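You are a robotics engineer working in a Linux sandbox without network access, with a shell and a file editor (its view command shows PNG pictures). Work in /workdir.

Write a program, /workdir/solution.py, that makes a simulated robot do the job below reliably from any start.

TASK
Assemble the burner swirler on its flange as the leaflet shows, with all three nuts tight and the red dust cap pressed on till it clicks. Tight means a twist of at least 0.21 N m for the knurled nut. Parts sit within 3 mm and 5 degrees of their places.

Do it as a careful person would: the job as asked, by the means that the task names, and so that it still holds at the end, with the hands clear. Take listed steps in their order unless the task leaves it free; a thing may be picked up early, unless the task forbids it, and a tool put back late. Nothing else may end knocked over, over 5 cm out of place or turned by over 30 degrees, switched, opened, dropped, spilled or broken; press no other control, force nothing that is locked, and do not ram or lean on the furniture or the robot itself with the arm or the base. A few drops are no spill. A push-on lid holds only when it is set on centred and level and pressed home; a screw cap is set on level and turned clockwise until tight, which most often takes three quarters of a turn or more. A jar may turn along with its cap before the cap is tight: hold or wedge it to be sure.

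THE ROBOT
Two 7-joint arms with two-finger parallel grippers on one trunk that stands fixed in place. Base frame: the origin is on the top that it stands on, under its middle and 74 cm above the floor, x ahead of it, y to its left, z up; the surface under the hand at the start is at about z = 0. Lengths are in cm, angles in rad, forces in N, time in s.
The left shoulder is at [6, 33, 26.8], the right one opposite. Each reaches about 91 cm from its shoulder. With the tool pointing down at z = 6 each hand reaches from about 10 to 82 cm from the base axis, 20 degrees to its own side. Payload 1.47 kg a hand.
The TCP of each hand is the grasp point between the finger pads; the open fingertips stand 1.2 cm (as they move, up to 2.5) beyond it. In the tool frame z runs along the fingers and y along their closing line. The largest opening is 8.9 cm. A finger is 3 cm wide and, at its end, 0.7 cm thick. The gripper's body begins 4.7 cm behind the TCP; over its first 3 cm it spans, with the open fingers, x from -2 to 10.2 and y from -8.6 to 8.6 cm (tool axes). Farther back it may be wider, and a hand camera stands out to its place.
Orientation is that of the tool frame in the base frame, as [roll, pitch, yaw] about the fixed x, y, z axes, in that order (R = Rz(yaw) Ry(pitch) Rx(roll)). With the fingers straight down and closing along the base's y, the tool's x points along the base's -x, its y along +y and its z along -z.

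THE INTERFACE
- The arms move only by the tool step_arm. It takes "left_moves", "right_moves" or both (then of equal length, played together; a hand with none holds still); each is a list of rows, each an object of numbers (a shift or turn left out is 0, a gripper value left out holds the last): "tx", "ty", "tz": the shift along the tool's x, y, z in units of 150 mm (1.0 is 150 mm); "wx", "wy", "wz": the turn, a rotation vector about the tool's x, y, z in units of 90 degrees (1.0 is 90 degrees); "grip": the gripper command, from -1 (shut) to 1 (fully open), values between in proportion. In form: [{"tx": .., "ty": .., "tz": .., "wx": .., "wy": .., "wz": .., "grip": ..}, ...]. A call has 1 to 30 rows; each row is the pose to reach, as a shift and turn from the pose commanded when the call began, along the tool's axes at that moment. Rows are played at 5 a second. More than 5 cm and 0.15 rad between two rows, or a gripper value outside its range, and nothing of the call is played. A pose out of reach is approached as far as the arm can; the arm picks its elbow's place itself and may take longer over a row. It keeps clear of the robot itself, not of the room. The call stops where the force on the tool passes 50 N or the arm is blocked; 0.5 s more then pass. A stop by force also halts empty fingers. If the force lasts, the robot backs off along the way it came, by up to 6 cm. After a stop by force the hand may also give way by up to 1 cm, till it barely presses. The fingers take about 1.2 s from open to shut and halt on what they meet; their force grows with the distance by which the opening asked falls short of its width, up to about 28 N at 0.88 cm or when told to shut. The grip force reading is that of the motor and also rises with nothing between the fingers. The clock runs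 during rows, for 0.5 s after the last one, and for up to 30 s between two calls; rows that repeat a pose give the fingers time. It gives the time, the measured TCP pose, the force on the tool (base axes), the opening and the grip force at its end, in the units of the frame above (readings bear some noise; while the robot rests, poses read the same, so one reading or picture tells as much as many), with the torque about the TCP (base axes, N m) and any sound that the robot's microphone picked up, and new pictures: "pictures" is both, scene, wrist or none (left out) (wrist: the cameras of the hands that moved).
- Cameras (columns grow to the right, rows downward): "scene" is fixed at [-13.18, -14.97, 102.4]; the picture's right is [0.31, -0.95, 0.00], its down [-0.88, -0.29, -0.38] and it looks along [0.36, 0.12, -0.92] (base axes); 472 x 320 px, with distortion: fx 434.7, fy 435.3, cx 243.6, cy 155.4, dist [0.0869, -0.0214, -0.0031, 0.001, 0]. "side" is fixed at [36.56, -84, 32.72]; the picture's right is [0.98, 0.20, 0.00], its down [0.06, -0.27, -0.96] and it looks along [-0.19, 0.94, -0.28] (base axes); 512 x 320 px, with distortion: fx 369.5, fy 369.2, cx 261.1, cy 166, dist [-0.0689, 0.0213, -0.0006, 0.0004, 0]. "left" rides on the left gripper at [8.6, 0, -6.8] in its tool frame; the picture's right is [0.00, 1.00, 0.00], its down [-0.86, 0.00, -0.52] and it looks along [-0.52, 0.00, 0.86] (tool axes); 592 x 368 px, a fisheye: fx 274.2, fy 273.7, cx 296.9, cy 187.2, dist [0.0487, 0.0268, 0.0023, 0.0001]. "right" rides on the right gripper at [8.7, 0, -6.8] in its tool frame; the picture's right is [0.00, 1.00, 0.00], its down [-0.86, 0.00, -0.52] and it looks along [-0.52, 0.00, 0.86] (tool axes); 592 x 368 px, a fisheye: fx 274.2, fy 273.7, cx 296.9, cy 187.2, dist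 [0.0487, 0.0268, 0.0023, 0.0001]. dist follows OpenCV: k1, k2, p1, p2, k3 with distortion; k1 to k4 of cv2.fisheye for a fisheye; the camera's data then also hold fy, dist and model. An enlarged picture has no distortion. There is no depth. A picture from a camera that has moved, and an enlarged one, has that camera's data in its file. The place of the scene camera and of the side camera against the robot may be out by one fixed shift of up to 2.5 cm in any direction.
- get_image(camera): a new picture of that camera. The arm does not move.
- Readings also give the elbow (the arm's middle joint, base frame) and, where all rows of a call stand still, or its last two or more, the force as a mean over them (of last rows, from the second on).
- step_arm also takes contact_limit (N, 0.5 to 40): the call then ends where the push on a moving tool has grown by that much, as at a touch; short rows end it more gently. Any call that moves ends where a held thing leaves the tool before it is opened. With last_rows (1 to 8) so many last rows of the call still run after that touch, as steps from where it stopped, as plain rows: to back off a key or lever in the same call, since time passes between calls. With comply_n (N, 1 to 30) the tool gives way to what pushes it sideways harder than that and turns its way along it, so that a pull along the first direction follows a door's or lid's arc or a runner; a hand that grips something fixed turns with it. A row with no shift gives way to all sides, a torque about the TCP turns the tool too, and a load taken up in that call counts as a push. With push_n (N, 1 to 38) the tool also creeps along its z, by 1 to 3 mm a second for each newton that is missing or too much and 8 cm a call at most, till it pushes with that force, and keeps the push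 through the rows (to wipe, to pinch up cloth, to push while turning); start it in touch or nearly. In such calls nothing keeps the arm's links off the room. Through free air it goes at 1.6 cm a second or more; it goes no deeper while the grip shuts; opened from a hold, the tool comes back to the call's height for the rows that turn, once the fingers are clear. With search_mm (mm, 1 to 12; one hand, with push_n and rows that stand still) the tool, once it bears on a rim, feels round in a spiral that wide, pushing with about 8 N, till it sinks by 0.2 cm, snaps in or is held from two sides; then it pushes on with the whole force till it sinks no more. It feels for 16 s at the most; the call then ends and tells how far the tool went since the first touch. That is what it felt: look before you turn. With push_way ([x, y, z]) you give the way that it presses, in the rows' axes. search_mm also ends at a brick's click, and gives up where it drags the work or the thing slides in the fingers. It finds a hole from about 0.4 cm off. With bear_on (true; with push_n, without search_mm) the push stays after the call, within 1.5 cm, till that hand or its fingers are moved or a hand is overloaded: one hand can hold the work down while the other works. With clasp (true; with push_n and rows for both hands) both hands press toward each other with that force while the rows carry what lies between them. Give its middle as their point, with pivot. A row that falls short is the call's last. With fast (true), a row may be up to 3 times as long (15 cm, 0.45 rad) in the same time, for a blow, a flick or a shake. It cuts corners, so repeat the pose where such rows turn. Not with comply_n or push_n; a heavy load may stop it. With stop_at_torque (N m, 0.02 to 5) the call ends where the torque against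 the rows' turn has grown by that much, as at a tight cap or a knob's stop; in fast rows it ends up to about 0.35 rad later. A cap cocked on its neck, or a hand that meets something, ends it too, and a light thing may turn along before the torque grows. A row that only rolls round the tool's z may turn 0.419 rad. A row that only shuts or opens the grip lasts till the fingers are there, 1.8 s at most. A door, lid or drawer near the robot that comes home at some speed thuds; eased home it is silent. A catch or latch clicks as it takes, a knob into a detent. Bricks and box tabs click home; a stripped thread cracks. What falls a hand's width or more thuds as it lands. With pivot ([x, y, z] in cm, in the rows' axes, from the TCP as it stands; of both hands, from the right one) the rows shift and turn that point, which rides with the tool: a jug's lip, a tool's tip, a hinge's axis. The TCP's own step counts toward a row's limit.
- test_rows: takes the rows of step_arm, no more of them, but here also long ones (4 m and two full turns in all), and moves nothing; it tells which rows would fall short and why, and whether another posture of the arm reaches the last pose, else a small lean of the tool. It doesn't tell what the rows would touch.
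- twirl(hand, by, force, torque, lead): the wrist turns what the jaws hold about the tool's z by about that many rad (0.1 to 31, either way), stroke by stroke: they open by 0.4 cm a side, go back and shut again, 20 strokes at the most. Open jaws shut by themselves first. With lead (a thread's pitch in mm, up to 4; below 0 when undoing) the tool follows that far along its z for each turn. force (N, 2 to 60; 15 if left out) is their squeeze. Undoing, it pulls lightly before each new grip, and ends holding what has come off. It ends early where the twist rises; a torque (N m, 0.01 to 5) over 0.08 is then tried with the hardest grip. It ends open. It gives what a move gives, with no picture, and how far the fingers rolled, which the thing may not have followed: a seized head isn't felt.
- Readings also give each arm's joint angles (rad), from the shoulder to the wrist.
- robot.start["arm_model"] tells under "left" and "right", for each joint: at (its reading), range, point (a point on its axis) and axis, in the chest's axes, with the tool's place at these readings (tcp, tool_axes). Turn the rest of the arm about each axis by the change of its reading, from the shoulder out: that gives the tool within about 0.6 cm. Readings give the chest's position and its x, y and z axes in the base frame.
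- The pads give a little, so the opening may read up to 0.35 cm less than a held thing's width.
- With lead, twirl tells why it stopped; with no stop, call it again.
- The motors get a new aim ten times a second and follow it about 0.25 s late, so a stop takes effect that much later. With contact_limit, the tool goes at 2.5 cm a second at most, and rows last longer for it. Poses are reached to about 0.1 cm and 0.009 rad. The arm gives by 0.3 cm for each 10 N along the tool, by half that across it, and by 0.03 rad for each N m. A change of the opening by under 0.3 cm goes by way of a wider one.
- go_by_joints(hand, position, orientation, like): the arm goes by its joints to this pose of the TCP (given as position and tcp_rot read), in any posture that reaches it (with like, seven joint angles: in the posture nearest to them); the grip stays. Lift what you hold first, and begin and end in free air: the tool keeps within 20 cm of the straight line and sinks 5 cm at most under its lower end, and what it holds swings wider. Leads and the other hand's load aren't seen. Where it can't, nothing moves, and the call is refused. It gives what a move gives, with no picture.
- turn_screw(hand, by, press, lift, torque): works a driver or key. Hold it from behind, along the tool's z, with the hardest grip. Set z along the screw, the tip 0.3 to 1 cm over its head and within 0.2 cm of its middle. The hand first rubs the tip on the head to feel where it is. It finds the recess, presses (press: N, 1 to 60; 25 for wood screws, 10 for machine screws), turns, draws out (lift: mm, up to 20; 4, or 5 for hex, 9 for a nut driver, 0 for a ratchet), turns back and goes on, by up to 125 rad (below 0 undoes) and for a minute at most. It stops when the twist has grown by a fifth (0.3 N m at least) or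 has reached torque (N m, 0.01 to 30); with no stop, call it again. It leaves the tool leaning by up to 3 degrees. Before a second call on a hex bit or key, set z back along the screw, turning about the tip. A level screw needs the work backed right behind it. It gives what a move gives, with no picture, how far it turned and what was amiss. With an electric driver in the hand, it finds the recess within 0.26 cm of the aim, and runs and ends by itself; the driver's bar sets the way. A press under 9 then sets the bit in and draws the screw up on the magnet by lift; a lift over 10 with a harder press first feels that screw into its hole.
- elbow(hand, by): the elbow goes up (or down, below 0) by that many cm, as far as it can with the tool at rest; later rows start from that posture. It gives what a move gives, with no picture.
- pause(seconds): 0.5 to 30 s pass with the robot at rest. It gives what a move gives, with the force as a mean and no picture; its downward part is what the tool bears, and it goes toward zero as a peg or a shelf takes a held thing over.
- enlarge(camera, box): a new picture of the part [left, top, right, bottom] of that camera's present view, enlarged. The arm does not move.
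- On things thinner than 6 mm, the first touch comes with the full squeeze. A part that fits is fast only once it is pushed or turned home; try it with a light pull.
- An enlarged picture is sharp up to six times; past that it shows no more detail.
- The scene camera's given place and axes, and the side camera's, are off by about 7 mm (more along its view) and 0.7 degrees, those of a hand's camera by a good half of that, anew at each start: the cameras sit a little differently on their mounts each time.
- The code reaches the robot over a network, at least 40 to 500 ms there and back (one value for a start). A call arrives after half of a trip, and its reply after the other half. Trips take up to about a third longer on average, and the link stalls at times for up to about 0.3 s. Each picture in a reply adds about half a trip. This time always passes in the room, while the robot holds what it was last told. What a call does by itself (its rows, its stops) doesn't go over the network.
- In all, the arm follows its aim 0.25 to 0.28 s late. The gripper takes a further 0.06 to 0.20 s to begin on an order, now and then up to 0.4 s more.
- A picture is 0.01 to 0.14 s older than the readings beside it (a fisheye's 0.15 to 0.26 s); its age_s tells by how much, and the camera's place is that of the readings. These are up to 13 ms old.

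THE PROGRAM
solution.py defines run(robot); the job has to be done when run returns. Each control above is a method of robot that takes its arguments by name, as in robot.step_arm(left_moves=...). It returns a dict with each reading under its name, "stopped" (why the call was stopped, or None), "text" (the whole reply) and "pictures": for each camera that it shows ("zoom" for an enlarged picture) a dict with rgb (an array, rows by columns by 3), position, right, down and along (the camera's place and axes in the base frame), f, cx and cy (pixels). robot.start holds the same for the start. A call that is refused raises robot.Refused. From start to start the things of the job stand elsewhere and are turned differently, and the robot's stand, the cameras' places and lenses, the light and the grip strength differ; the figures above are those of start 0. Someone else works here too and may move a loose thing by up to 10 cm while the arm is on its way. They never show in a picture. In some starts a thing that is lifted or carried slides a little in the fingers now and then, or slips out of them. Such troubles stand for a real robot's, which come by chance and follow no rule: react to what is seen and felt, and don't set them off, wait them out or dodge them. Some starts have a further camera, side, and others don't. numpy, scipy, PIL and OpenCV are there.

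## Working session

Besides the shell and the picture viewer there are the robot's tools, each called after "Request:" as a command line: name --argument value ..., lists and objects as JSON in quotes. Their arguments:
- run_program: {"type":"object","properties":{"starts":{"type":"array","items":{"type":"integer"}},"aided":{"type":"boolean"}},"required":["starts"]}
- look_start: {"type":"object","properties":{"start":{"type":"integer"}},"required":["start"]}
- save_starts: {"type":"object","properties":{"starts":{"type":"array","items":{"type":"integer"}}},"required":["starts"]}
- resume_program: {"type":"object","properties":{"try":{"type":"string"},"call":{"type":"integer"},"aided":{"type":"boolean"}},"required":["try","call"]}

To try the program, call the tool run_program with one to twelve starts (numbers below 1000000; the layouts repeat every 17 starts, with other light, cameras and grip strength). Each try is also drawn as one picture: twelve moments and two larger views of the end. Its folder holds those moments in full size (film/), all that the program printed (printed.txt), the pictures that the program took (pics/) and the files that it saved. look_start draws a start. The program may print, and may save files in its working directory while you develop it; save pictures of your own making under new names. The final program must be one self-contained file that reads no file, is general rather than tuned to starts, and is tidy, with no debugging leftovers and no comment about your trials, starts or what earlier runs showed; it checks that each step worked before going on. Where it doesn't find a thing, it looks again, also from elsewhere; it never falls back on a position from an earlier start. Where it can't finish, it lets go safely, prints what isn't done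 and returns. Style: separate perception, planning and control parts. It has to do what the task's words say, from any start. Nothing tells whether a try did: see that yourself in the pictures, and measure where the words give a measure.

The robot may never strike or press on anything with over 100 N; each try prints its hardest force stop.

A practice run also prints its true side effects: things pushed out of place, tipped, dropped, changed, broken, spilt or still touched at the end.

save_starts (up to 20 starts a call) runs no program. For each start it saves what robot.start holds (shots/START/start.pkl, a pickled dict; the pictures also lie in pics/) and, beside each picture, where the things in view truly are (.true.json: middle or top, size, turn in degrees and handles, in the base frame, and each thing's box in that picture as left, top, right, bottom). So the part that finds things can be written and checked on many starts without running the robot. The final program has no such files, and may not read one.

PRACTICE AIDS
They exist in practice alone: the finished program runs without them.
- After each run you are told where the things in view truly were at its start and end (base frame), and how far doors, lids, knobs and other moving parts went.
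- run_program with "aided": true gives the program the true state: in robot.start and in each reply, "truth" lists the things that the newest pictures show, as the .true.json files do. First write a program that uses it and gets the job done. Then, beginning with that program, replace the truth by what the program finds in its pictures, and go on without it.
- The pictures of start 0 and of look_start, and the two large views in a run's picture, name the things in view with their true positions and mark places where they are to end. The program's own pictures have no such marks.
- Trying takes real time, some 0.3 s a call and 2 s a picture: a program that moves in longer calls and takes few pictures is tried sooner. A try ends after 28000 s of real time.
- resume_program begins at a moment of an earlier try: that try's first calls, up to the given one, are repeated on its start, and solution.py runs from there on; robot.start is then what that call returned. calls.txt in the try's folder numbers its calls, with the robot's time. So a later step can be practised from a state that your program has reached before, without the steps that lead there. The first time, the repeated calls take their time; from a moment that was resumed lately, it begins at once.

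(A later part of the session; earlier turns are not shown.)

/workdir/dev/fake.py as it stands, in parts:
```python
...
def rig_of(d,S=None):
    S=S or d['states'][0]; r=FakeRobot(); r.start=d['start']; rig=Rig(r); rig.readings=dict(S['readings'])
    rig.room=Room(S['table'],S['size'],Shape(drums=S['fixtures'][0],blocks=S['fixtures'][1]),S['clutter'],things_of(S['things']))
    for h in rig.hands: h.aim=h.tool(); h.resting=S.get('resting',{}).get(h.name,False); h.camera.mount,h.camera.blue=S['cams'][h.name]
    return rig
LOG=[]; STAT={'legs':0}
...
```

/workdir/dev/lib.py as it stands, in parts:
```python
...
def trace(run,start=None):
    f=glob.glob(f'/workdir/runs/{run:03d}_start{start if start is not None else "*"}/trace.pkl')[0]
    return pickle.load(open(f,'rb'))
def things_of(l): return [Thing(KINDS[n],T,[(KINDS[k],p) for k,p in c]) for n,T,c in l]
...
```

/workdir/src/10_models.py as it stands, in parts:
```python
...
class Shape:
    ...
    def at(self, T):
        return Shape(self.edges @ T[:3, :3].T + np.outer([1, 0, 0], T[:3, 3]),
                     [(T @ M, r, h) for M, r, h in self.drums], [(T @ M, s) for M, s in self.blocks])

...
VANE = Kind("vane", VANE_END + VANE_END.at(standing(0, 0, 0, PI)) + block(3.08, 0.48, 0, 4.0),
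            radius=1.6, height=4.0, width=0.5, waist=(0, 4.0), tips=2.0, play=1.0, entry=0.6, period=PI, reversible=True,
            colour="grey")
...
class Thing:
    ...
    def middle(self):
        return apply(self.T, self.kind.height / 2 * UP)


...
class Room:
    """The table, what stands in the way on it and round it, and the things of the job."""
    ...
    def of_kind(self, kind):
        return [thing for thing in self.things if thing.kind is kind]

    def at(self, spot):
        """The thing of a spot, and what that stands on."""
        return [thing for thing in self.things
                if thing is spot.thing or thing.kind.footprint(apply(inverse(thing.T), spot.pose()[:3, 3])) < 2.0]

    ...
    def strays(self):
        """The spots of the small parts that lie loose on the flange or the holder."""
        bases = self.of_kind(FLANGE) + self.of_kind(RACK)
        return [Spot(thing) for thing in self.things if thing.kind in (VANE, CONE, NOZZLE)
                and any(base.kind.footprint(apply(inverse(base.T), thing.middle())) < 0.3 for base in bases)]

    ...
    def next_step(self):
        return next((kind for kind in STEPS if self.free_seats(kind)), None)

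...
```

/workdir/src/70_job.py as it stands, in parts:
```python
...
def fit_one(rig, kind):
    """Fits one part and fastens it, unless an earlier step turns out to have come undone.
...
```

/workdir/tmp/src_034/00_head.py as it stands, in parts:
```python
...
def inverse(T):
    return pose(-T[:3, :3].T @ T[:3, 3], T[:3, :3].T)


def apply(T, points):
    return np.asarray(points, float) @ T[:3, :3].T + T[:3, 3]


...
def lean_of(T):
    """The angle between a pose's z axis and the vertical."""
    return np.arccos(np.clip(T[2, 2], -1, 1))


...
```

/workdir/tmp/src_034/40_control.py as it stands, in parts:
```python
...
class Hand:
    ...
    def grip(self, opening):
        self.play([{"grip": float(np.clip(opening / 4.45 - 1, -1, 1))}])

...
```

```bash
cd /workdir; cat src/20_perception.py src/27_loose.py
```

```text
# ======================================================================
# Perception, close up: a thing's pose from its edges
# ======================================================================

class Camera:
    """A hand's camera: its lens, and its pose in the tool's frame."""

    def __init__(self, picture, tool):
        axes = np.stack([picture["right"], picture["down"], picture["along"]], 1)
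        self.mount = inverse(tool) @ pose(picture["position"], Rotation.from_matrix(axes).as_matrix())
        self.lens = Lens(picture)
        self.blue = None    # how blue the table looks to it


class Lens:
    def __init__(self, picture):
        self.focal = np.array([picture["f"], picture.get("fy", picture["f"])], float)
        self.middle = np.array([picture["cx"], picture["cy"]], float)
        self.size = np.array(picture["rgb"].shape[1::-1])
        self.fisheye = picture["dist"] if picture.get("model") == "fisheye" else None

    def project(self, points):
        """The pixels of points in the camera's frame."""
        flat, depth = points[..., :2], points[..., 2:]
        if self.fisheye is None:
            return self.middle + self.focal * flat / np.maximum(depth, 1e-3)
        angle = np.arctan2(np.linalg.norm(flat, axis=-1, keepdims=True), depth)
        bent = angle * np.polyval([*self.fisheye[::-1], 1], angle ** 2)
        return self.middle + self.focal * unit(flat) * bent

    def shows(self, points, border=3):
        pixels = self.project(points)
        return (((pixels > border) & (pixels < self.size - 1 - border)).all(-1)
                & (points[..., 2] > 0.37 * np.linalg.norm(points, axis=-1)))


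class View:
    """A picture from a hand's camera, the state of that hand, and balls that cover the robot."""

    def __init__(self, picture, camera, tool, opening, robot=None):
        self.camera, self.tool, self.opening, self.robot = camera, tool, opening, robot
        self.lens = Lens(picture)
        self.rgb = np.asarray(picture["rgb"], np.float32)
        self.pixels_per_mrad = self.lens.focal[0] / 1000
        self.fingers = finger_shape(opening).at(tool)
        self.smoothed = {}

    def eye(self):
        return self.tool @ self.camera.mount

    def pixels(self, points):
        return self.lens.project(apply(inverse(self.eye()), points))

    def shows(self, points):
        return self.lens.shows(apply(inverse(self.eye()), points))

    def tones(self, blur):
        """The picture smoothed by blur pixels, on a scale that does justice to dark things."""
        if blur not in self.smoothed:
            self.smoothed[blur] = np.sqrt(cv2.GaussianBlur(self.rgb, (0, 0), blur) + 8)
        return self.smoothed[blur]

    def grain(self, blur):
        """The direction of the picture's edges, doubled; of length 1 at a clear edge."""
        dy, dx = np.gradient(self.tones(blur) * float(blur), axis=(0, 1))
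        xx, yy, xy = (dx * dx).sum(2), (dy * dy).sum(2), (dx * dy).sum(2)
        energy = np.sqrt(xx + yy) + 1e-6
        return np.dstack([xx - yy, 2 * xy]) / (energy * (energy + 0.25))[..., None]


def doubled(directions):
    """Directions in a picture with their angle doubled, so that opposite ones are the same."""
    x, y = directions[..., 0], directions[..., 1]
    return np.stack([x * x - y * y, 2 * x * y], -1)


def sample(image, pixels):
    flat = np.clip(pixels.reshape(-1, 2), -9, 9999).astype(np.float32)
    padded = np.vstack([flat, np.zeros((-len(flat) % 1024, 2), np.float32)]).reshape(-1, 1024, 2)
    values = cv2.remap(image, padded, None, cv2.INTER_LINEAR, borderMode=cv2.BORDER_REPLICATE)
    return values.reshape(-1, *image.shape[2:])[:len(flat)].reshape(pixels.shape[:-1] + image.shape[2:])


class Outline:
    """The edges of a shape that a view shows when the shape is near the pose T."""

    def __init__(self, view, shape, T, screens=None, focus=None):
        """screens: solids that may hide it; focus: the point in its frame round which edges count most."""
        world, eye = shape.at(T), view.eye()[:3, 3]
        seen = np.abs((world.edges[:, 2] * unit(eye - world.points)).sum(1)) < PI / FACETS
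        seen[seen] = view.shows(world.points[seen])
        seen[seen] = ~(world + view.fingers + (screens or Shape())).hides(world.points[seen], eye)
        self.view, self.points, self.tangents = view, shape.points[seen], shape.edges[seen, 1]
        self.weights = np.ones(len(self.points))
        if focus is not None:
            self.weights = 0.1 + 1 / (1 + (np.linalg.norm(self.points - focus, axis=1) / 3) ** 4)

    def project(self, to_camera):
        """Pixels and normals of the edge points, for one pose in the camera's frame or a stack of them."""
        R, p = np.swapaxes(to_camera[..., :3, :3], -1, -2), to_camera[..., None, :3, 3]
        pixels = self.view.lens.project(self.points @ R + p)
        along = unit(self.view.lens.project((self.points + 0.02 * self.tangents) @ R + p) - pixels)
        return pixels, along[..., ::-1] * [-1, 1]

    def scores(self, poses, tolerance):
        """How well the picture's edges run along the outline at each of poses, give or take tolerance cm."""
        view = self.view
        to_camera = inverse(view.eye()) @ poses
        pixels_per_cm = view.lens.focal[0] / np.linalg.norm(to_camera[:, :3, 3].mean(0))
        grain = view.grain(round(max(0.7, 0.6 * tolerance * pixels_per_cm), 1))
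        scores = []
        for chunk in np.array_split(to_camera, 1 + len(poses) // 400):
            pixels, normals = self.project(chunk)
            scores.append((sample(grain, pixels) * doubled(normals)).sum(-1) @ self.weights / (self.weights.sum() + 1e-9))
        return np.concatenate(scores)

    def edges(self, to_camera, reach):
        """The strongest edge within reach mrad of each point: its pixel, the normal, whether there is one."""
        pixels, normals = self.project(to_camera)
        reach = max(2.0, reach * self.view.pixels_per_mrad)
        steps = np.arange(-reach - 1, reach + 1.01, 0.5)
        tones = sample(self.view.tones(1.0), pixels[:, None] + normals[:, None] * steps[:, None])
        slope = np.linalg.norm(tones[:, 2:] - tones[:, :-2], axis=2)
        before, here, after = slope[:, :-2], slope[:, 1:-1], slope[:, 2:]
        merit = np.sqrt(here) * (here >= before) * (here >= after) * np.exp(-0.8 * (steps[2:-2] / reach) ** 2)
        rows, best = np.arange(len(pixels)), merit.argmax(1)
        a, b, c = before[rows, best], here[rows, best], after[rows, best]
        offset = steps[2:-2][best] + 0.25 * (a - c) / np.minimum(a - 2 * b + c, -1e-6)
        return pixels + normals * offset[:, None], normals, (merit.max(1) > 0) & (b > 0.1)


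def align(outlines, to_camera, spread, reaches, start=0.0):
    """The numbers x, each about 0 give or take its spread, that lay the outlines on their pictures' edges.

    to_camera(x, outline) is the outline's pose in its camera's frame.
    Returns x, and for each outline which of its points then lie on an edge."""
    spread = np.array(spread, float)
    x = np.zeros(len(spread)) + start
    weights = np.concatenate([outline.weights for outline in outlines])
    for reach in reaches:
        edges = [outline.edges(to_camera(x, outline), reach) for outline in outlines]
        found = np.concatenate([edge[2] for edge in edges])

        def misses(y):
            return np.concatenate([
                ((o.view.lens.project(apply(to_camera(y, o), o.points)) - pixels) * normals).sum(1) / o.view.pixels_per_mrad
                for o, (pixels, normals, _) in zip(outlines, edges)])

        slopes = np.stack([misses(x + d) - misses(x) for d in np.diag(spread * 1e-3)], 1) * 1e3
        for _ in range(4):
            miss = misses(x)
            trust = 0.1 * weights * found / (1 + (miss / max(1.0, reach / 4)) ** 2)
            x -= spread * np.linalg.solve(slopes.T @ (trust[:, None] * slopes) + np.eye(len(x)),
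                                          slopes.T @ (trust * miss) + x / spread)
    hits = np.split(found & (np.abs(misses(x)) < 3.5), np.cumsum([len(o.points) for o in outlines])[:-1])
    return x, hits


def span(reach, step):
    count = int(np.ceil(reach / step))
    return np.arange(-count, count + 1) * step


def locate(view, shape, T, reach, turn=0.0, screens=None, focus=None):
    """The pose of a shape, shifted level by reach cm and turned by turn rad at most from T; and the share of its edges seen."""
    size = np.linalg.norm(shape.points[:, :2], axis=1).max()
    turns = turn > 0
    while True:
        outline = Outline(view, shape, T, screens, focus)
        if len(outline.points) < 12:
            return T, 0.0
        if reach < 0.15:
            break
        step = min(0.3, max(0.08, reach / 6))
        poses = np.array([slid(T, dx, dy, yaw) for dx in span(reach, step)
                          for dy in span(reach, step) for yaw in span(turn, 1.5 * step / size)])
        T = poses[outline.scores(poses, step).argmax()]
        reach, turn = 1.2 * step, min(turn, 1.8 * step / size)

    def placed(x):
        return slid(T, x[0], x[1], x[2] * turns)

    to_camera = inverse(view.eye())
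    x, (hits,) = align([outline], lambda x, _: to_camera @ placed(x), (0.3, 0.3, 0.05), (12, 8, 5, 4))
    return placed(x), np.average(hits, weights=outline.weights)


def still_there(view, thing, screens):
    """Whether a view shows a thing just where it is known to be, or cannot show it."""
    hidden = len(Outline(view, thing.shape(), thing.T, screens).points) < 12
    return hidden or locate(view, thing.shape(), thing.T, 0.1, 0.1, screens)[1] > 0.8


def locate_freely(view, shape, T, heights, play, screens=None):
    """Like locate, for a part whose height may be off T's by anything within heights.

    It is expected to have shifted level by about play cm, and to have tipped by half as many rad."""
    across = view.tool[:3, 1]
    pivot = standing(*apply(T, shape.points).mean(0), np.arctan2(-across[0], across[1]))
    spread = np.array([play, play, 0.5, play / 2, play / 2, 0.02])

    def placed(x):
        return pivot @ twist(x) @ inverse(pivot) @ T

    grid = np.array([(dx, 0, dz, 0, pitch, 0) for dx in span(0.4, 0.1) for dz in np.arange(*heights, 0.1)
                     for pitch in span(0.3, 0.05)])
    scores = Outline(view, shape, T, screens).scores(np.array([placed(x) for x in grid]), 0.1)
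    merits = scores / max(scores.max(), 0.01) - 0.02 * np.linalg.norm(grid / spread, axis=1)
    to_camera, fits = inverse(view.eye()), []
    for start in (np.zeros(6), *grid[np.argsort(-merits)[:4]]):
        x, (hits,) = align([Outline(view, shape, placed(start), screens)], lambda x, _: to_camera @ placed(x),
                           spread, (12, 8, 5, 4), start)
        fits.append((hits.mean() - 0.03 * np.linalg.norm(x / spread), placed(x), hits.mean()))
    return max(fits, key=lambda fit: fit[0])[1:]


def calibrate(camera, views, kind, T, reach):
    """Corrects the camera's mount from views of one thing; returns that thing's pose and the share of edges seen."""
    shape, spread = kind.shape, np.array([0.5] * 3 + [0.01] * 3 + [1, 1, 0.05])
    T = max((locate(view, shape, T, reach, kind.period / 2) for view in views[:3]), key=lambda fit: fit[1])[0]

    def shown(view):
        """The pixels of the thing as one view shows it."""
        near, to_camera = locate(view, shape, T, 1.6 * reach, 0.04)[0], inverse(view.eye())
        x, _ = align([Outline(view, shape, near)], lambda x, _: to_camera @ near @ twist(x),
                     [0.5, 0.5, 1, 0.01, 0.01, 0.03], (25, 16, 10, 7, 5))
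        return view.pixels(apply(near @ twist(x), shape.points))

    def placed(x):
        return slid(T, *x[6:])

    def in_camera(x, view):
        return inverse(view.tool @ camera.mount @ twist(x[:6])) @ placed(x)

    def misses(x):
        return np.concatenate([x / spread] + [(view.lens.project(apply(in_camera(x, view), shape.points)) - pixels)[::10].ravel() / 4
                                              for view, pixels in zip(views, seen)])

    seen = [shown(view) for view in views]
    x = least_squares(misses, np.zeros(9), loss="cauchy", x_scale=spread).x
    x, hits = align([Outline(view, shape, placed(x)) for view in views], lambda x, outline: in_camera(x, outline.view),
                    spread, (16, 10, 7, 5, 4, 4), x)
    camera.mount = camera.mount @ twist(x[:6])
    return placed(x), np.concatenate(hits).mean()


# ======================================================================
# Perception of a part that has fallen: it may lie anywhere, any way round
# ======================================================================

def fill(mask, view, points, value):
    if view.shows(points).any():
        cv2.fillConvexPoly(mask, cv2.convexHull(view.pixels(points).astype(np.float32)).round().astype(np.int32), value)


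def covered_by(view, shape, plates=True):
    """Where a picture shows a shape's solids; without plates, not the inside of their large, flat tops."""
    mask = np.zeros(view.rgb.shape[:2], np.uint8)
    solids = [(M, circle(r, 0, 32).points, h) for M, r, h in shape.drums]
    solids += [(M, oblong(*2 * half[:2], 0, 0.2).points, half[2]) for M, half in shape.blocks]
    for M, rim, h in sorted(solids, key=lambda solid: solid[0][2, 3] + solid[2]):
        top = apply(M, rim + h * UP)
        fill(mask, view, np.vstack([top, apply(M, rim - h * UP)]), 1)
        if not plates and np.abs(rim[:, :2]).max(0).min() > 4 and h < 1:
            fill(mask, view, top - 0.2 * unit(top - top.mean(0)), 0)
    return cv2.dilate(mask, cv2.getStructuringElement(cv2.MORPH_ELLIPSE, (7, 7))) > 0


def new_edges(view, known, blur, rest=0.0):
    """The grain of a picture's clear edges, of which only the share rest is left where known things account for them."""
    grain = view.grain(blur)
    return grain * (grain ** 2).sum(2, keepdims=True) * np.where(covered_by(view, known, False), rest, 1).astype(np.float32)[..., None]


def likely_places(views, room, kind, known, near):
    """Points at which several wide views show something that the known shape does not account for, likeliest first."""
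    cells = np.stack(np.meshgrid(*[np.arange(0, length, 0.7) for length in room.size], np.arange(0.4, 8.5, 0.8)), -1)
    cells = apply(room.table, cells[(cells[..., 2] < 2.7) | (known.distance(apply(room.table, cells[:, :, :1])) < 2)])
    cells = cells[(known.distance(cells) > 0.1) & (room.distance(cells) > -0.6)]
    total, count = np.zeros(len(cells)), np.zeros(len(cells))
    for view in views:
        free = unscreened(view) & ~covered_by(view, view.fingers)
        strength = np.linalg.norm(new_edges(view, known, 0.8, 0.1), axis=2) * free
        blur = 0.45 * kind.size() * view.lens.focal[0] / view.eye()[2, 3]
        shown = view.shows(cells)
        shown[shown] = ~room.fixtures.hides(cells[shown], view.eye()[:3, 3])
        strength, seen = sample(cv2.GaussianBlur(np.dstack([strength, free]).astype(np.float32), (0, 0), blur), view.pixels(cells[shown])).T
        total[shown] += seen ** 2 * np.log(strength + 0.003)
        count[shown] += seen ** 2
    score = np.exp((total + 0.7 * np.log(0.005)) / (count + 0.7))
    score /= 1 + (np.linalg.norm((cells - near)[:, :2], axis=1) / 20) ** 2
    while score.max() > 0.004:
        best = cells[score.argmax()]
        yield best
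        score[np.linalg.norm((cells - best)[:, :2], axis=1) < kind.size() + 1] = 0


def attitudes(kind):
    """Rotations that cover the ways in which a part can come to rest."""
    step = min(0.26 if kind.period else 0.2, 0.7 / kind.size())
    steepest = 0.3 if kind is COVER else PI / 2 if kind.reversible else PI
    for lean in np.linspace(0, steepest, int(steepest / step) + 1):
        for azimuth in np.linspace(0, 2 * PI, max(1, int(2 * PI * np.sin(lean) / step)), endpoint=False):
            for spin in np.arange(0, kind.period or step, step):
                yield about(2, azimuth) @ about(1, lean) @ about(2, spin - azimuth)


def rough_poses(views, kind, middle, reach, known):
    """Poses, best first, of a part whose middle is within a few cm of middle, from close views."""
    cell = np.clip(0.08 * kind.size(), 0.12, 0.3)
    half = int(1.25 * kind.size() / cell) + 1
    cells = middle + np.stack(np.meshgrid(*[span(reach, 1.1 * cell)] * 3), -1).reshape(-1, 3)
    cells = cells[(cells[:, 2] > 0) & (known.distance(cells) > 0.1)]
    maps = []
    for view in views:
        scale = cell * view.lens.focal[0] / np.linalg.norm(view.eye()[:3, 3] - middle)
        grain = cv2.GaussianBlur(new_edges(view, known, max(0.7, 0.12 * scale), 0.3), (0, 0), 0.7 * scale)
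        grain = cv2.resize(grain, None, fx=1 / scale, fy=1 / scale, interpolation=cv2.INTER_AREA)
        grain /= np.linalg.norm(grain, axis=2, keepdims=True) + 0.1
        index = np.clip((view.pixels(cells) / scale).astype(int), 0, np.array(grain.shape[1::-1]) - 1)
        maps.append((view, scale, np.pad(grain, ((half, half), (half, half), (0, 0))), index[:, 1], index[:, 0]))
    ranked = []
    for R in attitudes(kind):
        T, scores = pose(middle - R @ (kind.height / 2 * UP), R), 0
        for view, scale, grain, rows, columns in maps:
            pixels, normals = Outline(view, kind.shape, T).project(inverse(view.eye()) @ T)
            spots = np.clip(((pixels - view.pixels(middle)) / scale).round().astype(int) + half, 0, 2 * half)
            template = np.zeros((2 * half + 1, 2 * half + 1, 2), np.float32)
            np.add.at(template, (spots[:, 1], spots[:, 0]), doubled(normals))
            length = np.linalg.norm(template, axis=2, keepdims=True)
            template /= np.maximum(length, 1) * (np.minimum(length, 1).sum() + 10)
            scores = scores + cv2.matchTemplate(grain, template, cv2.TM_CCORR)[rows, columns]
        scores[cells[:, 2] - middle[2] + apply(T, kind.shape.points)[:, 2].min() < -0.5] = 0
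        ranked.append((scores.max(), moved(T, cells[scores.argmax()] - middle)))
    return [T for _, T in sorted(ranked, key=lambda entry: -entry[0])]


def settle_pose(views, kind, T, known):
    """A part's pose near T that fits close views; and which points of its outlines then lie on an edge."""
    for reaches in ((16, 12, 9), (9, 7, 5, 4)):
        pivot = pose(apply(T, kind.height / 2 * UP))

        def placed(x):
            return pivot @ twist(x) @ inverse(pivot) @ T

        x, hits = align([Outline(view, kind.shape, T, known) for view in views],
                        lambda x, outline: inverse(outline.view.eye()) @ placed(x), [0.4] * 3 + [0.2] * 3, reaches)
        T = placed(x)
    return T, np.concatenate(hits)


def locate_anyhow(views, kind, middle, reach, known, seats=()):
    """The pose of a part whose middle is within a few cm of middle, and the share of its edges that close views show.

    seats: poses to be tried besides, in which it may enclose something known."""
    known, body = known.near(middle), kind.shape.corners()

    def depth(T):
        points = apply(T, body)
        return -min(known.distance(points).min(), points[:, 2].min())

    starts = [T for T in rough_poses(views, kind, middle, reach, known)[:80] if depth(T) < 0.75][:16]
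    fits = [(T, hits) for T, hits in (settle_pose(views, kind, start, known) for start in starts)
            if depth(T) < 0.5 and known.distance(apply(T, kind.height / 2 * UP)) > 0.1]
    fits += [settle_pose(views, kind, seat, known) for seat in seats]
    T, hits = max((fit for fit in fits if len(fit[1]) > 15 * len(views)), key=lambda fit: (fit[1] - 0.5).sum(),
                  default=(pose(middle), np.zeros(1)))
    if kind.reversible and T[2, 2] < 0:
        T = T @ pose(kind.height * UP, about(0, PI))
    return T, hits.mean()


def filled_pockets(views, T):
    """The pose of the holder near T, either way round, and those of its pockets in which the views show a vane."""
    T = max((locate(view, RACK.shape, T, 2.0, 0.12) for view in views), key=lambda fit: fit[1])[0]
    stocks = []
    for turned in (T, T @ standing(0, 0, 0, PI)):
        full = Thing(RACK, turned, [(VANE, pocket) for pocket in POCKETS]).solid()
        fits = [(pocket, *settle_pose(views, VANE, turned @ pocket, full)) for pocket in POCKETS]
        stocks.append((turned, [pocket for pocket, found, hits in fits if hits.mean() > 0.7 and apart(found, turned @ pocket) < 0.6]))
    return max(stocks, key=lambda stock: len(stock[1]))


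def doubtful_vanes(views, flange):
    """The places of those vanes on the flange that are in sight, and that the views do not show standing upright."""
    def upright(place):
        others = Thing(FLANGE, flange.T, [part for part in flange.carries if part[1] is not place]).solid()
        fits = [settle_pose(views, VANE, flange.T @ place @ pose(rotation=about(0, lean)), others) for lean in (0, -TIPPED, TIPPED)]
        T, hits = max(fits, key=lambda fit: (fit[1] - 0.5).sum())
        return len(hits) < 60 or (hits.mean() > 0.75 and lean_of(T) < TIPPED / 2)

    return [place for kind, place in flange.carries if kind is VANE and not upright(place)]


def come_to_rest(kind, T):
    """A pose that is all but square to the table, or all but on it, made quite so."""
    up = unit(np.where(np.abs(T[2, :3]) < 0.15 / kind.size(), 0, T[2, :3]))
    pivot = pose(apply(T, kind.height / 2 * UP))
    T = pivot @ twist([0, 0, 0, *np.cross(T[:3, :3] @ up, UP)]) @ inverse(pivot) @ T
    lowest = apply(T, kind.shape.points)[:, 2].min()
    return raised(T, -lowest) if lowest < 0.25 else T
```

```bash
cd /workdir; cat src/50_survey_moves.py; cat dev/f_spill.py dev/f_tip.py dev/cases.py dev/t_cases.py; cut -c1-330 tmp/j1.txt | tail -3
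```

```text
# ======================================================================
# Control: looking round
# ======================================================================

# Places close to the robot and high over the table from which each hand looks first, and its turns there.
LOOKOUTS = {"right": ((18, -14, 36), (135, 45, -45, -135)), "left": ((30, 30, 36), (-135, -45, 45, 135))}


def frame_round(T, radius, height):
    return apply(T, (circle(radius, 0, 12) + circle(radius, height, 12)).points)


def draw_in(hand):
    """Lifts the hand and brings it toward its shoulder, which is safe before anything is known of the room."""
    foot = hand.arm.shoulder * [1, 1, 0]
    out = (hand.aim[:3, 3] - foot) * [1, 1, 0]
    hand.move(raised(hand.aim, 36 - hand.aim[2, 3]), 4.5)
    hand.move(moved(hand.aim, -out * max(0, 1 - 30 / np.linalg.norm(out))), 4.5)


def circle_round(hand, position, turns, points=None):
    """Views from one place, with the camera turned by each of turns (degrees) from the way the arm reaches."""
    azimuth = np.arctan2(*(position - hand.arm.shoulder)[1::-1])
    return [hand.look(points) for turn in turns if hand.visit(pose(position, pointing_down(azimuth + np.radians(turn))))]


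def look_round(rig):
    views = []
    for hand in rig.hands[::-1]:
        own = [] if hand.load else circle_round(hand, np.array(LOOKOUTS[hand.name][0], float), LOOKOUTS[hand.name][1])
        hand.camera.blue = hand.camera.blue or table_blueness(own)
        views += own
    return views


def calibrate_hand(hand, flange):
    """Finds how the hand's camera sits on its mount, from views of the flange."""
    frame = apply(flange.T, (circle(10.4, 0) + circle(9.2, 7)).points)
    views = circle_round(hand, flange.T[:3, 3] + 30 * UP, (-120, 0, 120), frame)
    views += circle_round(hand, flange.T[:3, 3] + 16 * UP, (135, 45, -45, -135), frame)
    if len(views) < 3:
        raise Failed(f"the {hand.name} hand cannot look at the flange from enough sides")
    for reach in (1.8, 0.3):
        flange.T, quality = calibrate(hand.camera, views, FLANGE, flange.T, reach)
    if quality < 0.7:
        raise Failed(f"the {hand.name} camera does not show the flange clearly")


def look_further(rig, views, count):
    """Adds up to count views of those parts of the table that the views so far show poorly."""
    room = rig.room
    screens = sum((foot.solid() for foot in rig.feet), room.fixtures)
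    for _ in range(count):
        points, lacking = TopView(views, room.table, room.size, 0.6, room.fixtures).wanting(screens)
        ranked = [(gain, T, hand) for hand in rig.hands if not hand.load
                  for gain, T in rank_viewpoints(hand.camera, hand.arm, points, lacking, screens) if gain > 25]
        for _, T, hand in sorted(ranked, key=lambda entry: -entry[0]):
            if hand.visit(T):
                views.append(hand.look())
                break
        else:
            return


def survey(rig):
    """Maps the room, calibrates both cameras and finds the things of the job."""
    for hand in rig.hands:
        draw_in(hand)
    views = look_round(rig)
    rig.room, top = map_room(views, rig.feet, KIT[:1])
    if not rig.room.things:
        raise Failed("the flange was not found")
    flange = rig.room.things[0]
    for hand in rig.hands:
        calibrate_hand(hand, flange)
    rig.room, top = map_room(views, rig.feet, [], [flange])
    look_further(rig, views, 5)
    rig.room, top = map_room(views, rig.feet, KIT[1:], [flange])
    for cover in rig.room.of_kind(COVER):
        top.orient(cover)
    for rack in rig.room.of_kind(RACK):
        take_stock(rig, rack)


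def views_round(rig, point, distance, frame=None):
    """Views of a point from up to four sides, with the TCP about that far from it."""
    hands = sorted((hand for hand in rig.hands if not hand.load), key=lambda hand: np.linalg.norm(point - hand.arm.shoulder))
    views = []
    for sector in np.radians([135, 45, -45, -135]):
        options = []
        for order, hand in enumerate(hands):
            azimuth = np.arctan2(*(point - hand.arm.shoulder)[1::-1])
            planner = hand.planner(8.9)
            for turn, tilt, extra in product((0, 0.5, -0.5), (0, -0.3, -0.55), (0, 7)):
                R = pointing_down(azimuth + sector + turn, tilt)
                T = pose(point - (distance + extra) * R[:, 2], R)
                reach = planner.in_sight(point, (T @ hand.camera.mount)[:3, 3]) and planner.reach([T], hand.joints())
                if reach:
                    options.append((reach.cost + 3 * order + abs(turn) - 4 * tilt + 0.3 * extra, T, hand))
        for _, T, hand in sorted(options, key=lambda option: option[0])[:4]:
            if hand.visit(T):
                if hand.opening() < 8:
                    hand.grip(8.9)
                views.append(hand.look(frame))
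                break
    return views


def take_stock(rig, rack):
    """Sees from all round how the holder stands, and which of its pockets hold a vane."""
    views = views_round(rig, rack.middle(), 18, frame_round(rack.T, RACK.radius + 1, RACK.height))
    if not views:
        raise Failed("no hand can look at the vane holder")
    rack.T, pockets = filled_pockets(views, rack.T)
    rack.carries = [(VANE, pocket) for pocket in pockets]


def known_shape(rig):
    return sum((thing.solid() for thing in rig.room.things + rig.feet), Shape())


def examine(rig, kind, middle):
    """Looks closely for a part that the room does not list, within a few cm of a point; returns it as it lies, or None."""
    size = kind.size()
    views = views_round(rig, middle, 9 + 1.8 * size, frame_round(pose(middle - 1.5 * UP), size + 2.8, 3))
    if len(views) < 2:
        return None
    seats = [raised(seat.pose(), height) for seat in rig.room.free_seats(kind) if apart(seat.pose(), pose(middle)) < size + 1.5
             for height in (-0.8, 0, 0.8)]
    T, quality = locate_anyhow(views, kind, middle, 2.2 + 0.25 * size, known_shape(rig), seats)
    return Thing(kind, come_to_rest(kind, T)) if quality > 0.82 else None


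def search(rig, thing):
    """Corrects the pose of a thing that the room does not list: looks round where it was, and then all over the table."""
    room, kind, near, views, tried = rig.room, thing.kind, thing.middle(), [], []
    for look in (lambda: views.extend(views_round(rig, near * [1, 1, 0], 24)),
                 lambda: views.extend(look_round(rig)), lambda: look_further(rig, views, 5)):
        look()
        if not views:
            continue
        top = TopView(views, room.table, room.size, 0.3, room.fixtures)
        upright = [] if kind is VANE else top.find(kind, 1, room.things + rig.feet)
        if kind in (FLANGE, RACK):
            if upright:
                thing.T = upright[0].T if kind.oblong else pose(upright[0].T[:3, 3], thing.T[:3, :3])
                return take_stock(rig, thing) if kind is RACK else top.orient(thing)
            continue
        below = [Thing(kind, seat.pose()) for seat in room.free_seats(kind) if apart(seat.pose(), pose(near)) < 1.5]
        places = chain((other.middle() for other in upright + below), likely_places(views, room, kind, known_shape(rig), near))
        for place in islice((place for place in places if all(np.linalg.norm(place - other) > 1.5 for other in tried)), 5):
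            tried.append(place)
            if found := examine(rig, kind, place):
                thing.T = found.T
                return
    raise Failed(f"the {kind.name} was not found")


def find_again(rig, thing):
    """Finds a thing that is no longer where it was."""
    rig.room.things.remove(thing)
    try:
        search(rig, thing)
    finally:
        rig.room.things.append(thing)
STEPS[VANE]=SLOTS[:3]
tighten=lambda rig,spot:None
def assemble(rig):
    G=globals(); flange=rig.room.of_kind(FLANGE)[0]; rng=np.random.default_rng(int(abs(flange.T[0,3])*1e4)); real=G['put']; plan={}
    def put_(hand,seats):
        where=plan.pop('where',None)
        if not where: return real(hand,seats)
        kind=hand.load.kind
        if where=='flange':
            hand.travel(plan_put(hand,hand.load,seats).q); hand.move(moved(hand.aim,np.r_[rng.uniform(-2,2,2),0]))
        elif where=='way':
            hand.lift(2); hand.move(moved(hand.aim,(flange.T-hand.aim)[:3,3]*[1,1,0]*rng.uniform(.2,.5)))
        else: hand.move(hand.aim@twist(np.r_[rng.uniform(-.7,.7,2),0,rng.normal(0,.08 if kind in(VANE,COVER) else .25,2),0]))
        at=hand.tool()@hand.load.T; hand.load=None; hand.grip(8.9); raise Lost(kind,at)
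    G['put']=put_
    G['recover']=(lambda real:lambda rig,t:(plan.update(n=plan['n']+1),real(rig,t)))(G['recover'])
    import builtins; G['print']=lambda *a,**k:builtins.print(*a,**k) if k or not str(a[0]).startswith('Trying') else None
    res=[]
    for kind in STEPS:
        for i in range(len(STEPS[kind])):
            seats=rig.room.free_seats(kind); plan.update(n=0); t=rig.readings['clock']
            where=('source','way','flange')[i] if kind is VANE else None if kind is NUT and i or kind is COVER and rng.random()<.6 else 'flange' if rng.random()<.2 else 'source'
            plan['where']=where
            try: fit_one(rig,kind,seats); res.append('%s/%s ok%d %.0fs'%(kind.name.split()[-1],where and where[0],plan['n'],rig.readings['clock']-t))
            except Failed as e:
                res.append('%s/%s FAIL %s'%(kind.name.split()[-1],where and where[0],str(e)[-50:]))
                if kind in(CONE,COVER) or any(h.load for h in rig.hands): print(' | '.join(res)); raise
                break
    print(' | '.join(res))
TRIES=8
_cv=check_vanes; _done=[]
def check_vanes(rig):
    if not _done:
        _done.append(1); flange=rig.room.of_kind(FLANGE)[0]; rng=np.random.default_rng(int(abs(flange.T[0,3])*1000))
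        for k,sign in ((rng.choice([1,4,7]),-1),(rng.choice([0,3,6]),1),(rng.choice([2,5,8]),rng.choice([-1,1]))):
            v=plan_pinch(rig.hands,Spot(flange,SLOTS[k]))
            if v and come_down(v,2.0):
                y=(flange.T@SLOTS[k])[:3,1]*sign; h=v.hand; h.grip(1.3)
                h.lift(0.9,0.2,y); h.settle(); h.lift(6.5)
    _cv(rig)
_ns=Room.next_step
Room.next_step=lambda s:None if _ns(s) is NUT else _ns(s)
# collects every state of the spill runs in which a loose part was not where the survey had it -> tmp/cases.pkl
exec(open('/workdir/dev/fake.py').read())
out=[]
for f in sorted(glob.glob('/workdir/runs/027_*/trace.pkl'))+sorted(glob.glob('/workdir/runs/03*_*/trace.pkl')):
    d=pickle.load(open(f,'rb')); d.pop('log'); tag=f.split('/')[-2].replace('_start','.')[1:]
    if not d['states']: continue
    for p in d['start']['pictures'].values(): p['rgb']=np.zeros(p['rgb'].shape,np.uint8)
    seen=[(n,T) for n,T,c in d['states'][0]['things']]
    for i,S in enumerate(d['states']):
        if 'failed' in S: continue
        for j,(n,T,c) in enumerate(S['things']):
            if n in('flange','vane holder') or any(n==m and np.abs(T-U).max()<.4 for m,U in seen): continue
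            seen.append((n,T)); out.append(dict(tag=f'{tag}.{i}',d=dict(start=d['start']),S=S,j=j))
pickle.dump(out,open('/workdir/tmp/cases.pkl','wb')); print(len(out))
exec(open('/workdir/dev/fake.py').read())
TRIES=6
def all_cases():
    for c in pickle.load(open('/workdir/tmp/cases.pkl','rb')):
        rig=rig_of(c['d'],c['S']); yield c['tag'],rig,rig.room.things[c['j']]
def run_case(tag,rig,th):
    kind=th.kind; room=rig.room; LOG.clear(); t0=time.time(); F=room.of_kind(FLANGE)[0]
    head='%s %s %s L%.0f:'%(tag,kind.name.split()[-1],th.middle().round(1),np.degrees(lean_of(th.T)))
    room.supplies=lambda k:[[Spot(t) for t in room.of_kind(k) if t is th or t is STAT.get('laid')]]
    for h in rig.hands: h.grip(8.9)
    try: fit_one(rig,kind,room.free_seats(kind)); ok='ok'
    except Failed as e: ok='FAIL'
    print(ok,head,' '.join(LOG).replace(' >','>')[:170],'%.0fs'%(time.time()-t0),flush=True)
if __name__=='__main__':
    a=sys.argv[1:]
    for i,(tag,rig,th) in enumerate(all_cases()):
        if a[0] in('even','odd'):
            if i%2!=(a[0]=='odd'): continue
        elif not any(x in(tag,th.kind.name.split()[-1]) for x in a): continue
        run_case(tag,rig,th)
3  | l0>c3 l0>c3 l0c3> l0c3> l0c3> | | l-28c3> | pinch[2,2,2,1,1,1,1,1,1] | tl1.6 tr1.6 l0c3>c3 tl1.6 | l-12c4> | p legs 55 21s
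4  | l0>c4 l0c3>c3 l0c3> l0c4> l0c4> l-12> l-12c3> l-12c3> l-20> | l0>c3 | | pinch[3,2,1,1,1,1,2,3,3] l0c3> | tl1.6 tl1.6 l-12> tl1.6 | l0c3> | l0c3> p legs 51 18s
5  | l0c3>c3 l0c3> l0c4> l0c4> l0c4> l-12c3> l-12c3> l-12c3> l-12c3> | | | pinch[2,2,1,1,1,1,1,1,2] | tl1.6 l0c3> tl1.6 r0c3> tl1.6 | l0c3> | r25c4 _r25(44,-16) L0 p legs 65 26s
```

```bash
cd /workdir; cat src/40_control.py
```

```text
# ======================================================================
# Control: one hand's moves, readings and pictures
# ======================================================================

class Rig:
    """The robot, its newest readings, and its two hands."""

    def __init__(self, robot):
        self.robot, self.readings = robot, robot.start
        self.clicked = False    # whether a snap has been heard
        self.room = Room()
        self.hands = [Hand(self, name) for name in HANDS]
        self.feet = [Thing(POLE_FOOT, pose())] + [Thing(ARM_FOOT, standing(*h.arm.shoulder[:2])) for h in self.hands]

    def call(self, control, **arguments):
        try:
            reply = getattr(self.robot, control)(**arguments)
        except self.robot.Refused as refusal:
            raise Refusal(f"{control} was refused: {refusal}") from None
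        if "clock" in reply and "left_position" in reply:
            self.readings = reply
        self.clicked |= "snap" in str(reply.get("heard"))
        return reply

    def check_loads(self, reply):
        for hand in self.hands:
            if hand.load and ("left the tool" in str(reply["stopped"]) or hand.opening() < hand.load_width() - 0.38):
                load, hand.load = hand.load, None
                for each in self.hands:
                    each.aim = each.tool()
                raise Lost(load.kind, hand.aim @ load.T)


class Hand:
    def __init__(self, rig, name):
        start = rig.robot.start
        self.rig, self.name = rig, name
        self.arm = Arm(start["arm_model"][name], start["chest position"])
        self.aim = self.tool()          # the pose last commanded
        self.camera = Camera(start["pictures"][name], self.aim)
        self.load = None                # the Thing that it holds, with its pose in the tool's frame
        self.trail = []                 # the last postures that it travelled through
        self.shunned = []               # postures that have failed with the part at hand
        self.resting = False
        self.still = True

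    def reading(self, name):
        return np.array(self.rig.readings[f"{self.name}_{name}"], float)

    def tool(self):
        return pose(self.reading("position"), Rotation.from_euler("xyz", self.reading("tcp_rot")).as_matrix())

    def joints(self):
        return self.reading("joint angles")

    def opening(self):
        return float(self.reading("opening"))

    def holds(self, width):
        """Whether the fingers stand as far apart as a part is wide."""
        return -0.38 < self.opening() - width < 0.3

    def load_width(self):
        return self.load.kind.width_along(self.load.T[1, :3])

    def other(self):
        return next(hand for hand in self.rig.hands if hand is not self)

    def balls(self, q=None):
        return body_balls(self.arm, self.joints() if q is None else q, self.opening())

    def planner(self, opening=None, load=None, touched=(), alone=True):
        """alone: the other arm is taken to make way, which it does once the room is mapped."""
        room, other, load = self.rig.room, self.other(), load or self.load
        return Planner(self.arm, room, other.arm.core if alone and room.mapped() else other.balls(),
                       self.opening() if opening is None else opening, load and load.solid().corners(), touched, self.shunned)

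    # ---- moves

    def travel(self, q):
        """Goes to the posture q, once the other arm has made way for it there and a little lower."""
        there = self.balls(q)
        try:
            if self.rig.room.mapped():
                self.other().make_way(np.vstack([there, there - [0, 0, 8, 0], self.balls((q + self.joints()) / 2)]))
            self.resting = False
            self.follow_route(q)
        except NoWay:
            self.shunned.append(q)
            raise

    def make_way(self, needed):
        own = body_balls(self.arm, self.joints(), self.opening(), column=False)
        if self.resting and ball_gaps(own[None, :, :3], own[:, 3], needed)[0] > 6:
            return
        for rest in plan_rests(self.planner(alone=False), self.joints(), needed)[:12:4]:
            with suppress(NoWay):
                if np.abs(rest - self.joints()).max() > 0.1:
                    self.follow_route(rest)
                self.resting = True
                return
        raise NoWay(f"the {self.name} arm cannot make way")

    def follow_route(self, q):
        """Goes by the joints, round what is in the way, to the posture q."""
        planner, barred, here = self.planner(alone=False), set(), self.joints()
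        for _ in range(5):
            try:
                for corner in planner.route(here, q, self.trail, barred):
                    self.trail = self.trail[-7:] + [here]
                    for goal in planner.pieces(here, corner):
                        self.swing(goal)
                        here = goal
                return
            except Refusal:
                barred.add((tuple(here), tuple(corner)))
                if np.abs(self.joints() - here).max() > 0.05:
                    here = self.joints()
        raise NoWay(f"the {self.name} arm refuses that posture")

    def swing(self, q):
        """Goes straight, by the joints, to the posture q."""
        T = self.arm.tool(q)
        reply = self.rig.call("go_by_joints", hand=self.name, position=T[:3, 3].tolist(), like=q.tolist(),
                              orientation=Rotation.from_matrix(T[:3, :3]).as_euler("xyz").tolist())
        self.aim, self.still = self.tool() if reply["stopped"] else T, False
        self.rig.check_loads(reply)
        if reply["stopped"]:
            raise (Refusal if "robot's body" in reply["stopped"] else Failed)(f"the {self.name} arm was {reply['stopped']}")

    def visit(self, T):
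        """Travels to a pose if it can be reached; returns whether it can."""
        option = self.planner().reach([T], self.joints())
        if not option:
            return False
        try:
            self.travel(option.q)
        except NoWay:
            return False
        return True

    def rows(self, T, step, turn=0.14):
        way = inverse(self.aim) @ T
        shift, spin = way[:3, 3], Rotation.from_matrix(way[:3, :3]).as_rotvec()
        count = int(max(1, np.ceil(np.linalg.norm(shift) / step), np.ceil(np.linalg.norm(spin) / turn)))
        return [row(shift * i / count, spin * i / count) for i in range(1, count + 1)]

    def play(self, rows, **options):
        self.still = False
        reply = self.rig.call("step_arm", **{f"{self.name}_moves": rows}, **options)
        self.rig.check_loads(reply)
        return reply

    def move(self, T, step=3.0, **options):
        """Goes straight to T; returns whether it got there without a stop."""
        rows = self.rows(T, step)
        if len(rows) > 30:
            way = inverse(self.aim) @ T
            half = self.aim @ twist(np.r_[way[:3, 3], Rotation.from_matrix(way[:3, :3]).as_rotvec()] / 2)
            return self.move(half, step, **options) and self.move(T, step, **options)
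        stopped = self.play(rows, **options)["stopped"]
        here = self.tool()
        if stopped and "row's line" in stopped:
            way = unit(T[:3, 3] - self.aim[:3, 3])
            self.aim = pose(self.aim[:3, 3] + way * (way @ (here - self.aim)[:3, 3]), here[:3, :3])
        elif stopped or np.linalg.norm((here - T)[:3, 3]) > 0.7:
            self.aim = here
        else:
            self.aim = T
            return True
        return False

    def lift(self, height, step=3.0, way=UP, **options):
        """Goes straight up, or down for a height below 0."""
        return self.move(moved(self.aim, height * way), step, **options)

    def roll(self, angle, step=0.41, sink=0.0, **options):
        """Rolls the tool clockwise in rows of about step rad, going along its z by a little; returns the stop, if any."""
        count = int(max(1, np.ceil(abs(angle) / step - 1e-6), np.ceil(abs(sink) / 0.12)))
        shares = np.arange(1, count + 1) / count
        stopped = self.play([row((0, 0, sink * share), (0, 0, angle * share)) for share in shares], **options)["stopped"]
        self.aim = self.tool() if stopped else self.aim @ standing(0, 0, sink, angle)
        return stopped

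    def centre(self, T, tolerance, way=UP):
        """Works off what the tool is off the line that leads along way through T."""
        for _ in range(2):
            self.settle()
            miss = (T - self.tool())[:3, 3] + self.height_over(T, way) * way
            if np.linalg.norm(miss) < tolerance:
                break
            self.move(pose(self.aim[:3, 3] + (1 if np.linalg.norm(miss) > 0.2 else 0.7) * miss, T[:3, :3]), 1.0)

    def feel_in(self, width, force):
        """Feels round in a spiral of that width in mm till what it holds sinks, and then pushes it down."""
        self.play([row()] * 3, push_n=force, search_mm=width, push_way=(-self.aim[2, :3]).tolist())
        self.aim = self.tool()

    def height_over(self, T, way=UP):
        return (self.tool() - T)[:3, 3] @ way

    def grip(self, opening):
        self.play([{"grip": float(np.clip(opening / 4.45 - 1, -1, 1))}])

    def settle(self):
        if not self.still:
            self.rig.call("pause", seconds=0.5)
            self.still = True

    # ---- pictures

    def screens(self, thing):
        """All that may hide a thing from the camera."""
        others = [other for other in self.rig.room.things + self.rig.feet if other is not thing and apart(other.T, thing.T) < 30]
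        solids = sum((other.solid() for other in others), Shape())
        return solids + self.load.solid().at(self.tool()) if self.load and self.load is not thing else solids

    def look(self, points=None):
        """A view of all that the camera sees, or an enlarged one round points where that shows them better."""
        self.settle()
        lens, tool, picture = self.camera.lens, self.tool(), None
        if points is not None:
            pixels = np.clip(lens.project(apply(inverse(tool @ self.camera.mount), points)), 0, lens.size)
            half = np.clip(np.ptp(pixels, axis=0).max() / 2 + 8, 50, lens.size.min() / 2)
            middle = np.clip((pixels.min(0) + pixels.max(0)) / 2, half, lens.size - half)
            box = [int(round(edge)) for edge in (*(middle - half), *(middle + half))]
            picture = self.rig.call("enlarge", camera=self.name, box=box)["pictures"]["zoom"]
        if not picture or picture["f"] < 0.8 * lens.focal[0]:
            picture = self.rig.call("get_image", camera=self.name)["pictures"][self.name]
        return View(picture, self.camera, tool, self.opening(), np.vstack([pole_balls(), self.balls(), self.other().balls()]))


def row(shift=(0, 0, 0), spin=(0, 0, 0)):
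    return dict(zip(("tx", "ty", "tz", "wx", "wy", "wz"), [*map(float, np.divide(shift, 15)), *map(float, np.divide(spin, PI / 2))]))
```

```bash
cd /workdir; sleep 30; cut -c1-330 tmp/j1.txt | tail -4; pgrep -af t_job
```

```text
3  | l0>c3 l0>c3 l0c3> l0c3> l0c3> | | l-28c3> | pinch[2,2,2,1,1,1,1,1,1] | tl1.6 tr1.6 l0c3>c3 tl1.6 | l-12c4> | p legs 55 21s
4  | l0>c4 l0c3>c3 l0c3> l0c4> l0c4> l-12> l-12c3> l-12c3> l-20> | l0>c3 | | pinch[3,2,1,1,1,1,2,3,3] l0c3> | tl1.6 tl1.6 l-12> tl1.6 | l0c3> | l0c3> p legs 51 18s
5  | l0c3>c3 l0c3> l0c4> l0c4> l0c4> l-12c3> l-12c3> l-12c3> l-12c3> | | | pinch[2,2,1,1,1,1,1,1,2] | tl1.6 l0c3> tl1.6 r0c3> tl1.6 | l0c3> | r25c4 _r25(44,-16) L0 p legs 65 26s
6  | | l0c5> | | pinch[1,1,1,1,1,1,1,1,1] | r0c3> tr1.6 r-28c3> tr1.6 l-35/c6 _l-35(37,62) L0 tl1.6 | | l0c5> p legs 72 44s
12644 timeout 500 python3 dev/t_job.py 0 1 2 3 4 5 6 7 8
```

```bash
cd /workdir; export OMP_NUM_THREADS=1; cat > dev/t_dig.py <<'E'
exec(open('/workdir/dev/fake.py').read())
TRIES=10
_ex=examine
def examine(rig,kind,middle):
    if 'laid' in STAT and np.linalg.norm(STAT['laid'].middle()-middle)<1: return STAT['laid']
    LOG.append('ex'); return None
def dig_case(tag,d,S):
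    rig=rig_of(d,S); room=rig.room; LOG.clear(); t0=time.time(); STAT.pop('laid',0)
    for h in rig.hands: h.grip(8.9)
    st=room.strays()
    head='%s strays %s step %s:'%(tag,[(s.thing.kind.name,apply(inverse(room.at(s)[0].T),s.thing.middle()).round(1).tolist(),round(np.degrees(lean_of(s.thing.T)))) for s in st],room.next_step().name)
    try: fit_one(rig,room.next_step()); ok='ok'
    except Failed as e: ok='FAIL'
    print(ok,head,' '.join(LOG).replace(' >','>')[:250],'left',len(room.strays()),'loose',len(room.of_kind(VANE)),'%.0fs'%(time.time()-t0),flush=True)
if __name__=='__main__':
  for a in sys.argv[1:]:
    r,s=map(int,a.split('/')); d=trace(r,s); d.pop('log'); seen=[]
    for i,S in enumerate(d['states']):
        st=Room(things=things_of(S['things'])).strays()
        if st and not any(np.abs(st[0].thing.T-U).max()<.3 for U in seen):
            seen.append(st[0].thing.T); dig_case(f'{a}.{i}',d,S)
E
timeout 500 python3 dev/t_dig.py 34/73 34/77 2>&1 | cut -c1-420; cut -c1-330 tmp/j1.txt | tail -2
```

```text
ok 34/73.5 strays [('vane', [3.2, 4.4, 3.0], 11)] step vane: l25/ _l25(26,-13) L0 l0> left 0 loose 0 34s
ok 34/73.7 strays [('vane', [1.8, 5.3, 2.5], 90)] step vane: ex l10 _l10(26,-13) L0 l-20/ _l70(26,68) L0 l0>c3 left 0 loose 1 110s
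ok 34/73.8 strays [('vane', [2.2, 5.4, 2.5], 90)] step vane: r2c3 _r-18(46,-32) L90 r-35 _r55(53,-34) L0 r0> left 0 loose 0 30s
ok 34/73.15 strays [('vane', [1.9, 5.3, 2.6], 90)] step vane: ex l10 _l10(26,-13) L0 l-27/ _l62(26,68) L0 l0>c3 left 0 loose 1 104s
ok 34/73.35 strays [('vane', [1.6, 5.3, 2.6], 90)] step vane: ex l10 _l10(26,-13) L0 l-27/ _l63(26,68) L0 l0>c3 left 0 loose 1 119s
7  | l0c4>c3 l-12> l-12c3> r0c5> r0c5> l-12c4> l-20c4> l-27 _l-27(44,-13) L0 r0>c3 l-28> | l0>c3 | l0>c3 | pinch[3,2,1,1,1,2,3,3,3] | l0c3> tl1.6 l-12c4> tl1.6 r55c4 _r55(47,-22) L0 r0>c3 tr1.6 | l0c3> | l0c3> p legs 86 64s
8  | | | | pinch[1,1,1,1,1,1,1,1,1] | l0c3> tl1.6 r0c4> tr1.6 l-28c4> tr1.6 | | r0c4> p legs 73 26s
```

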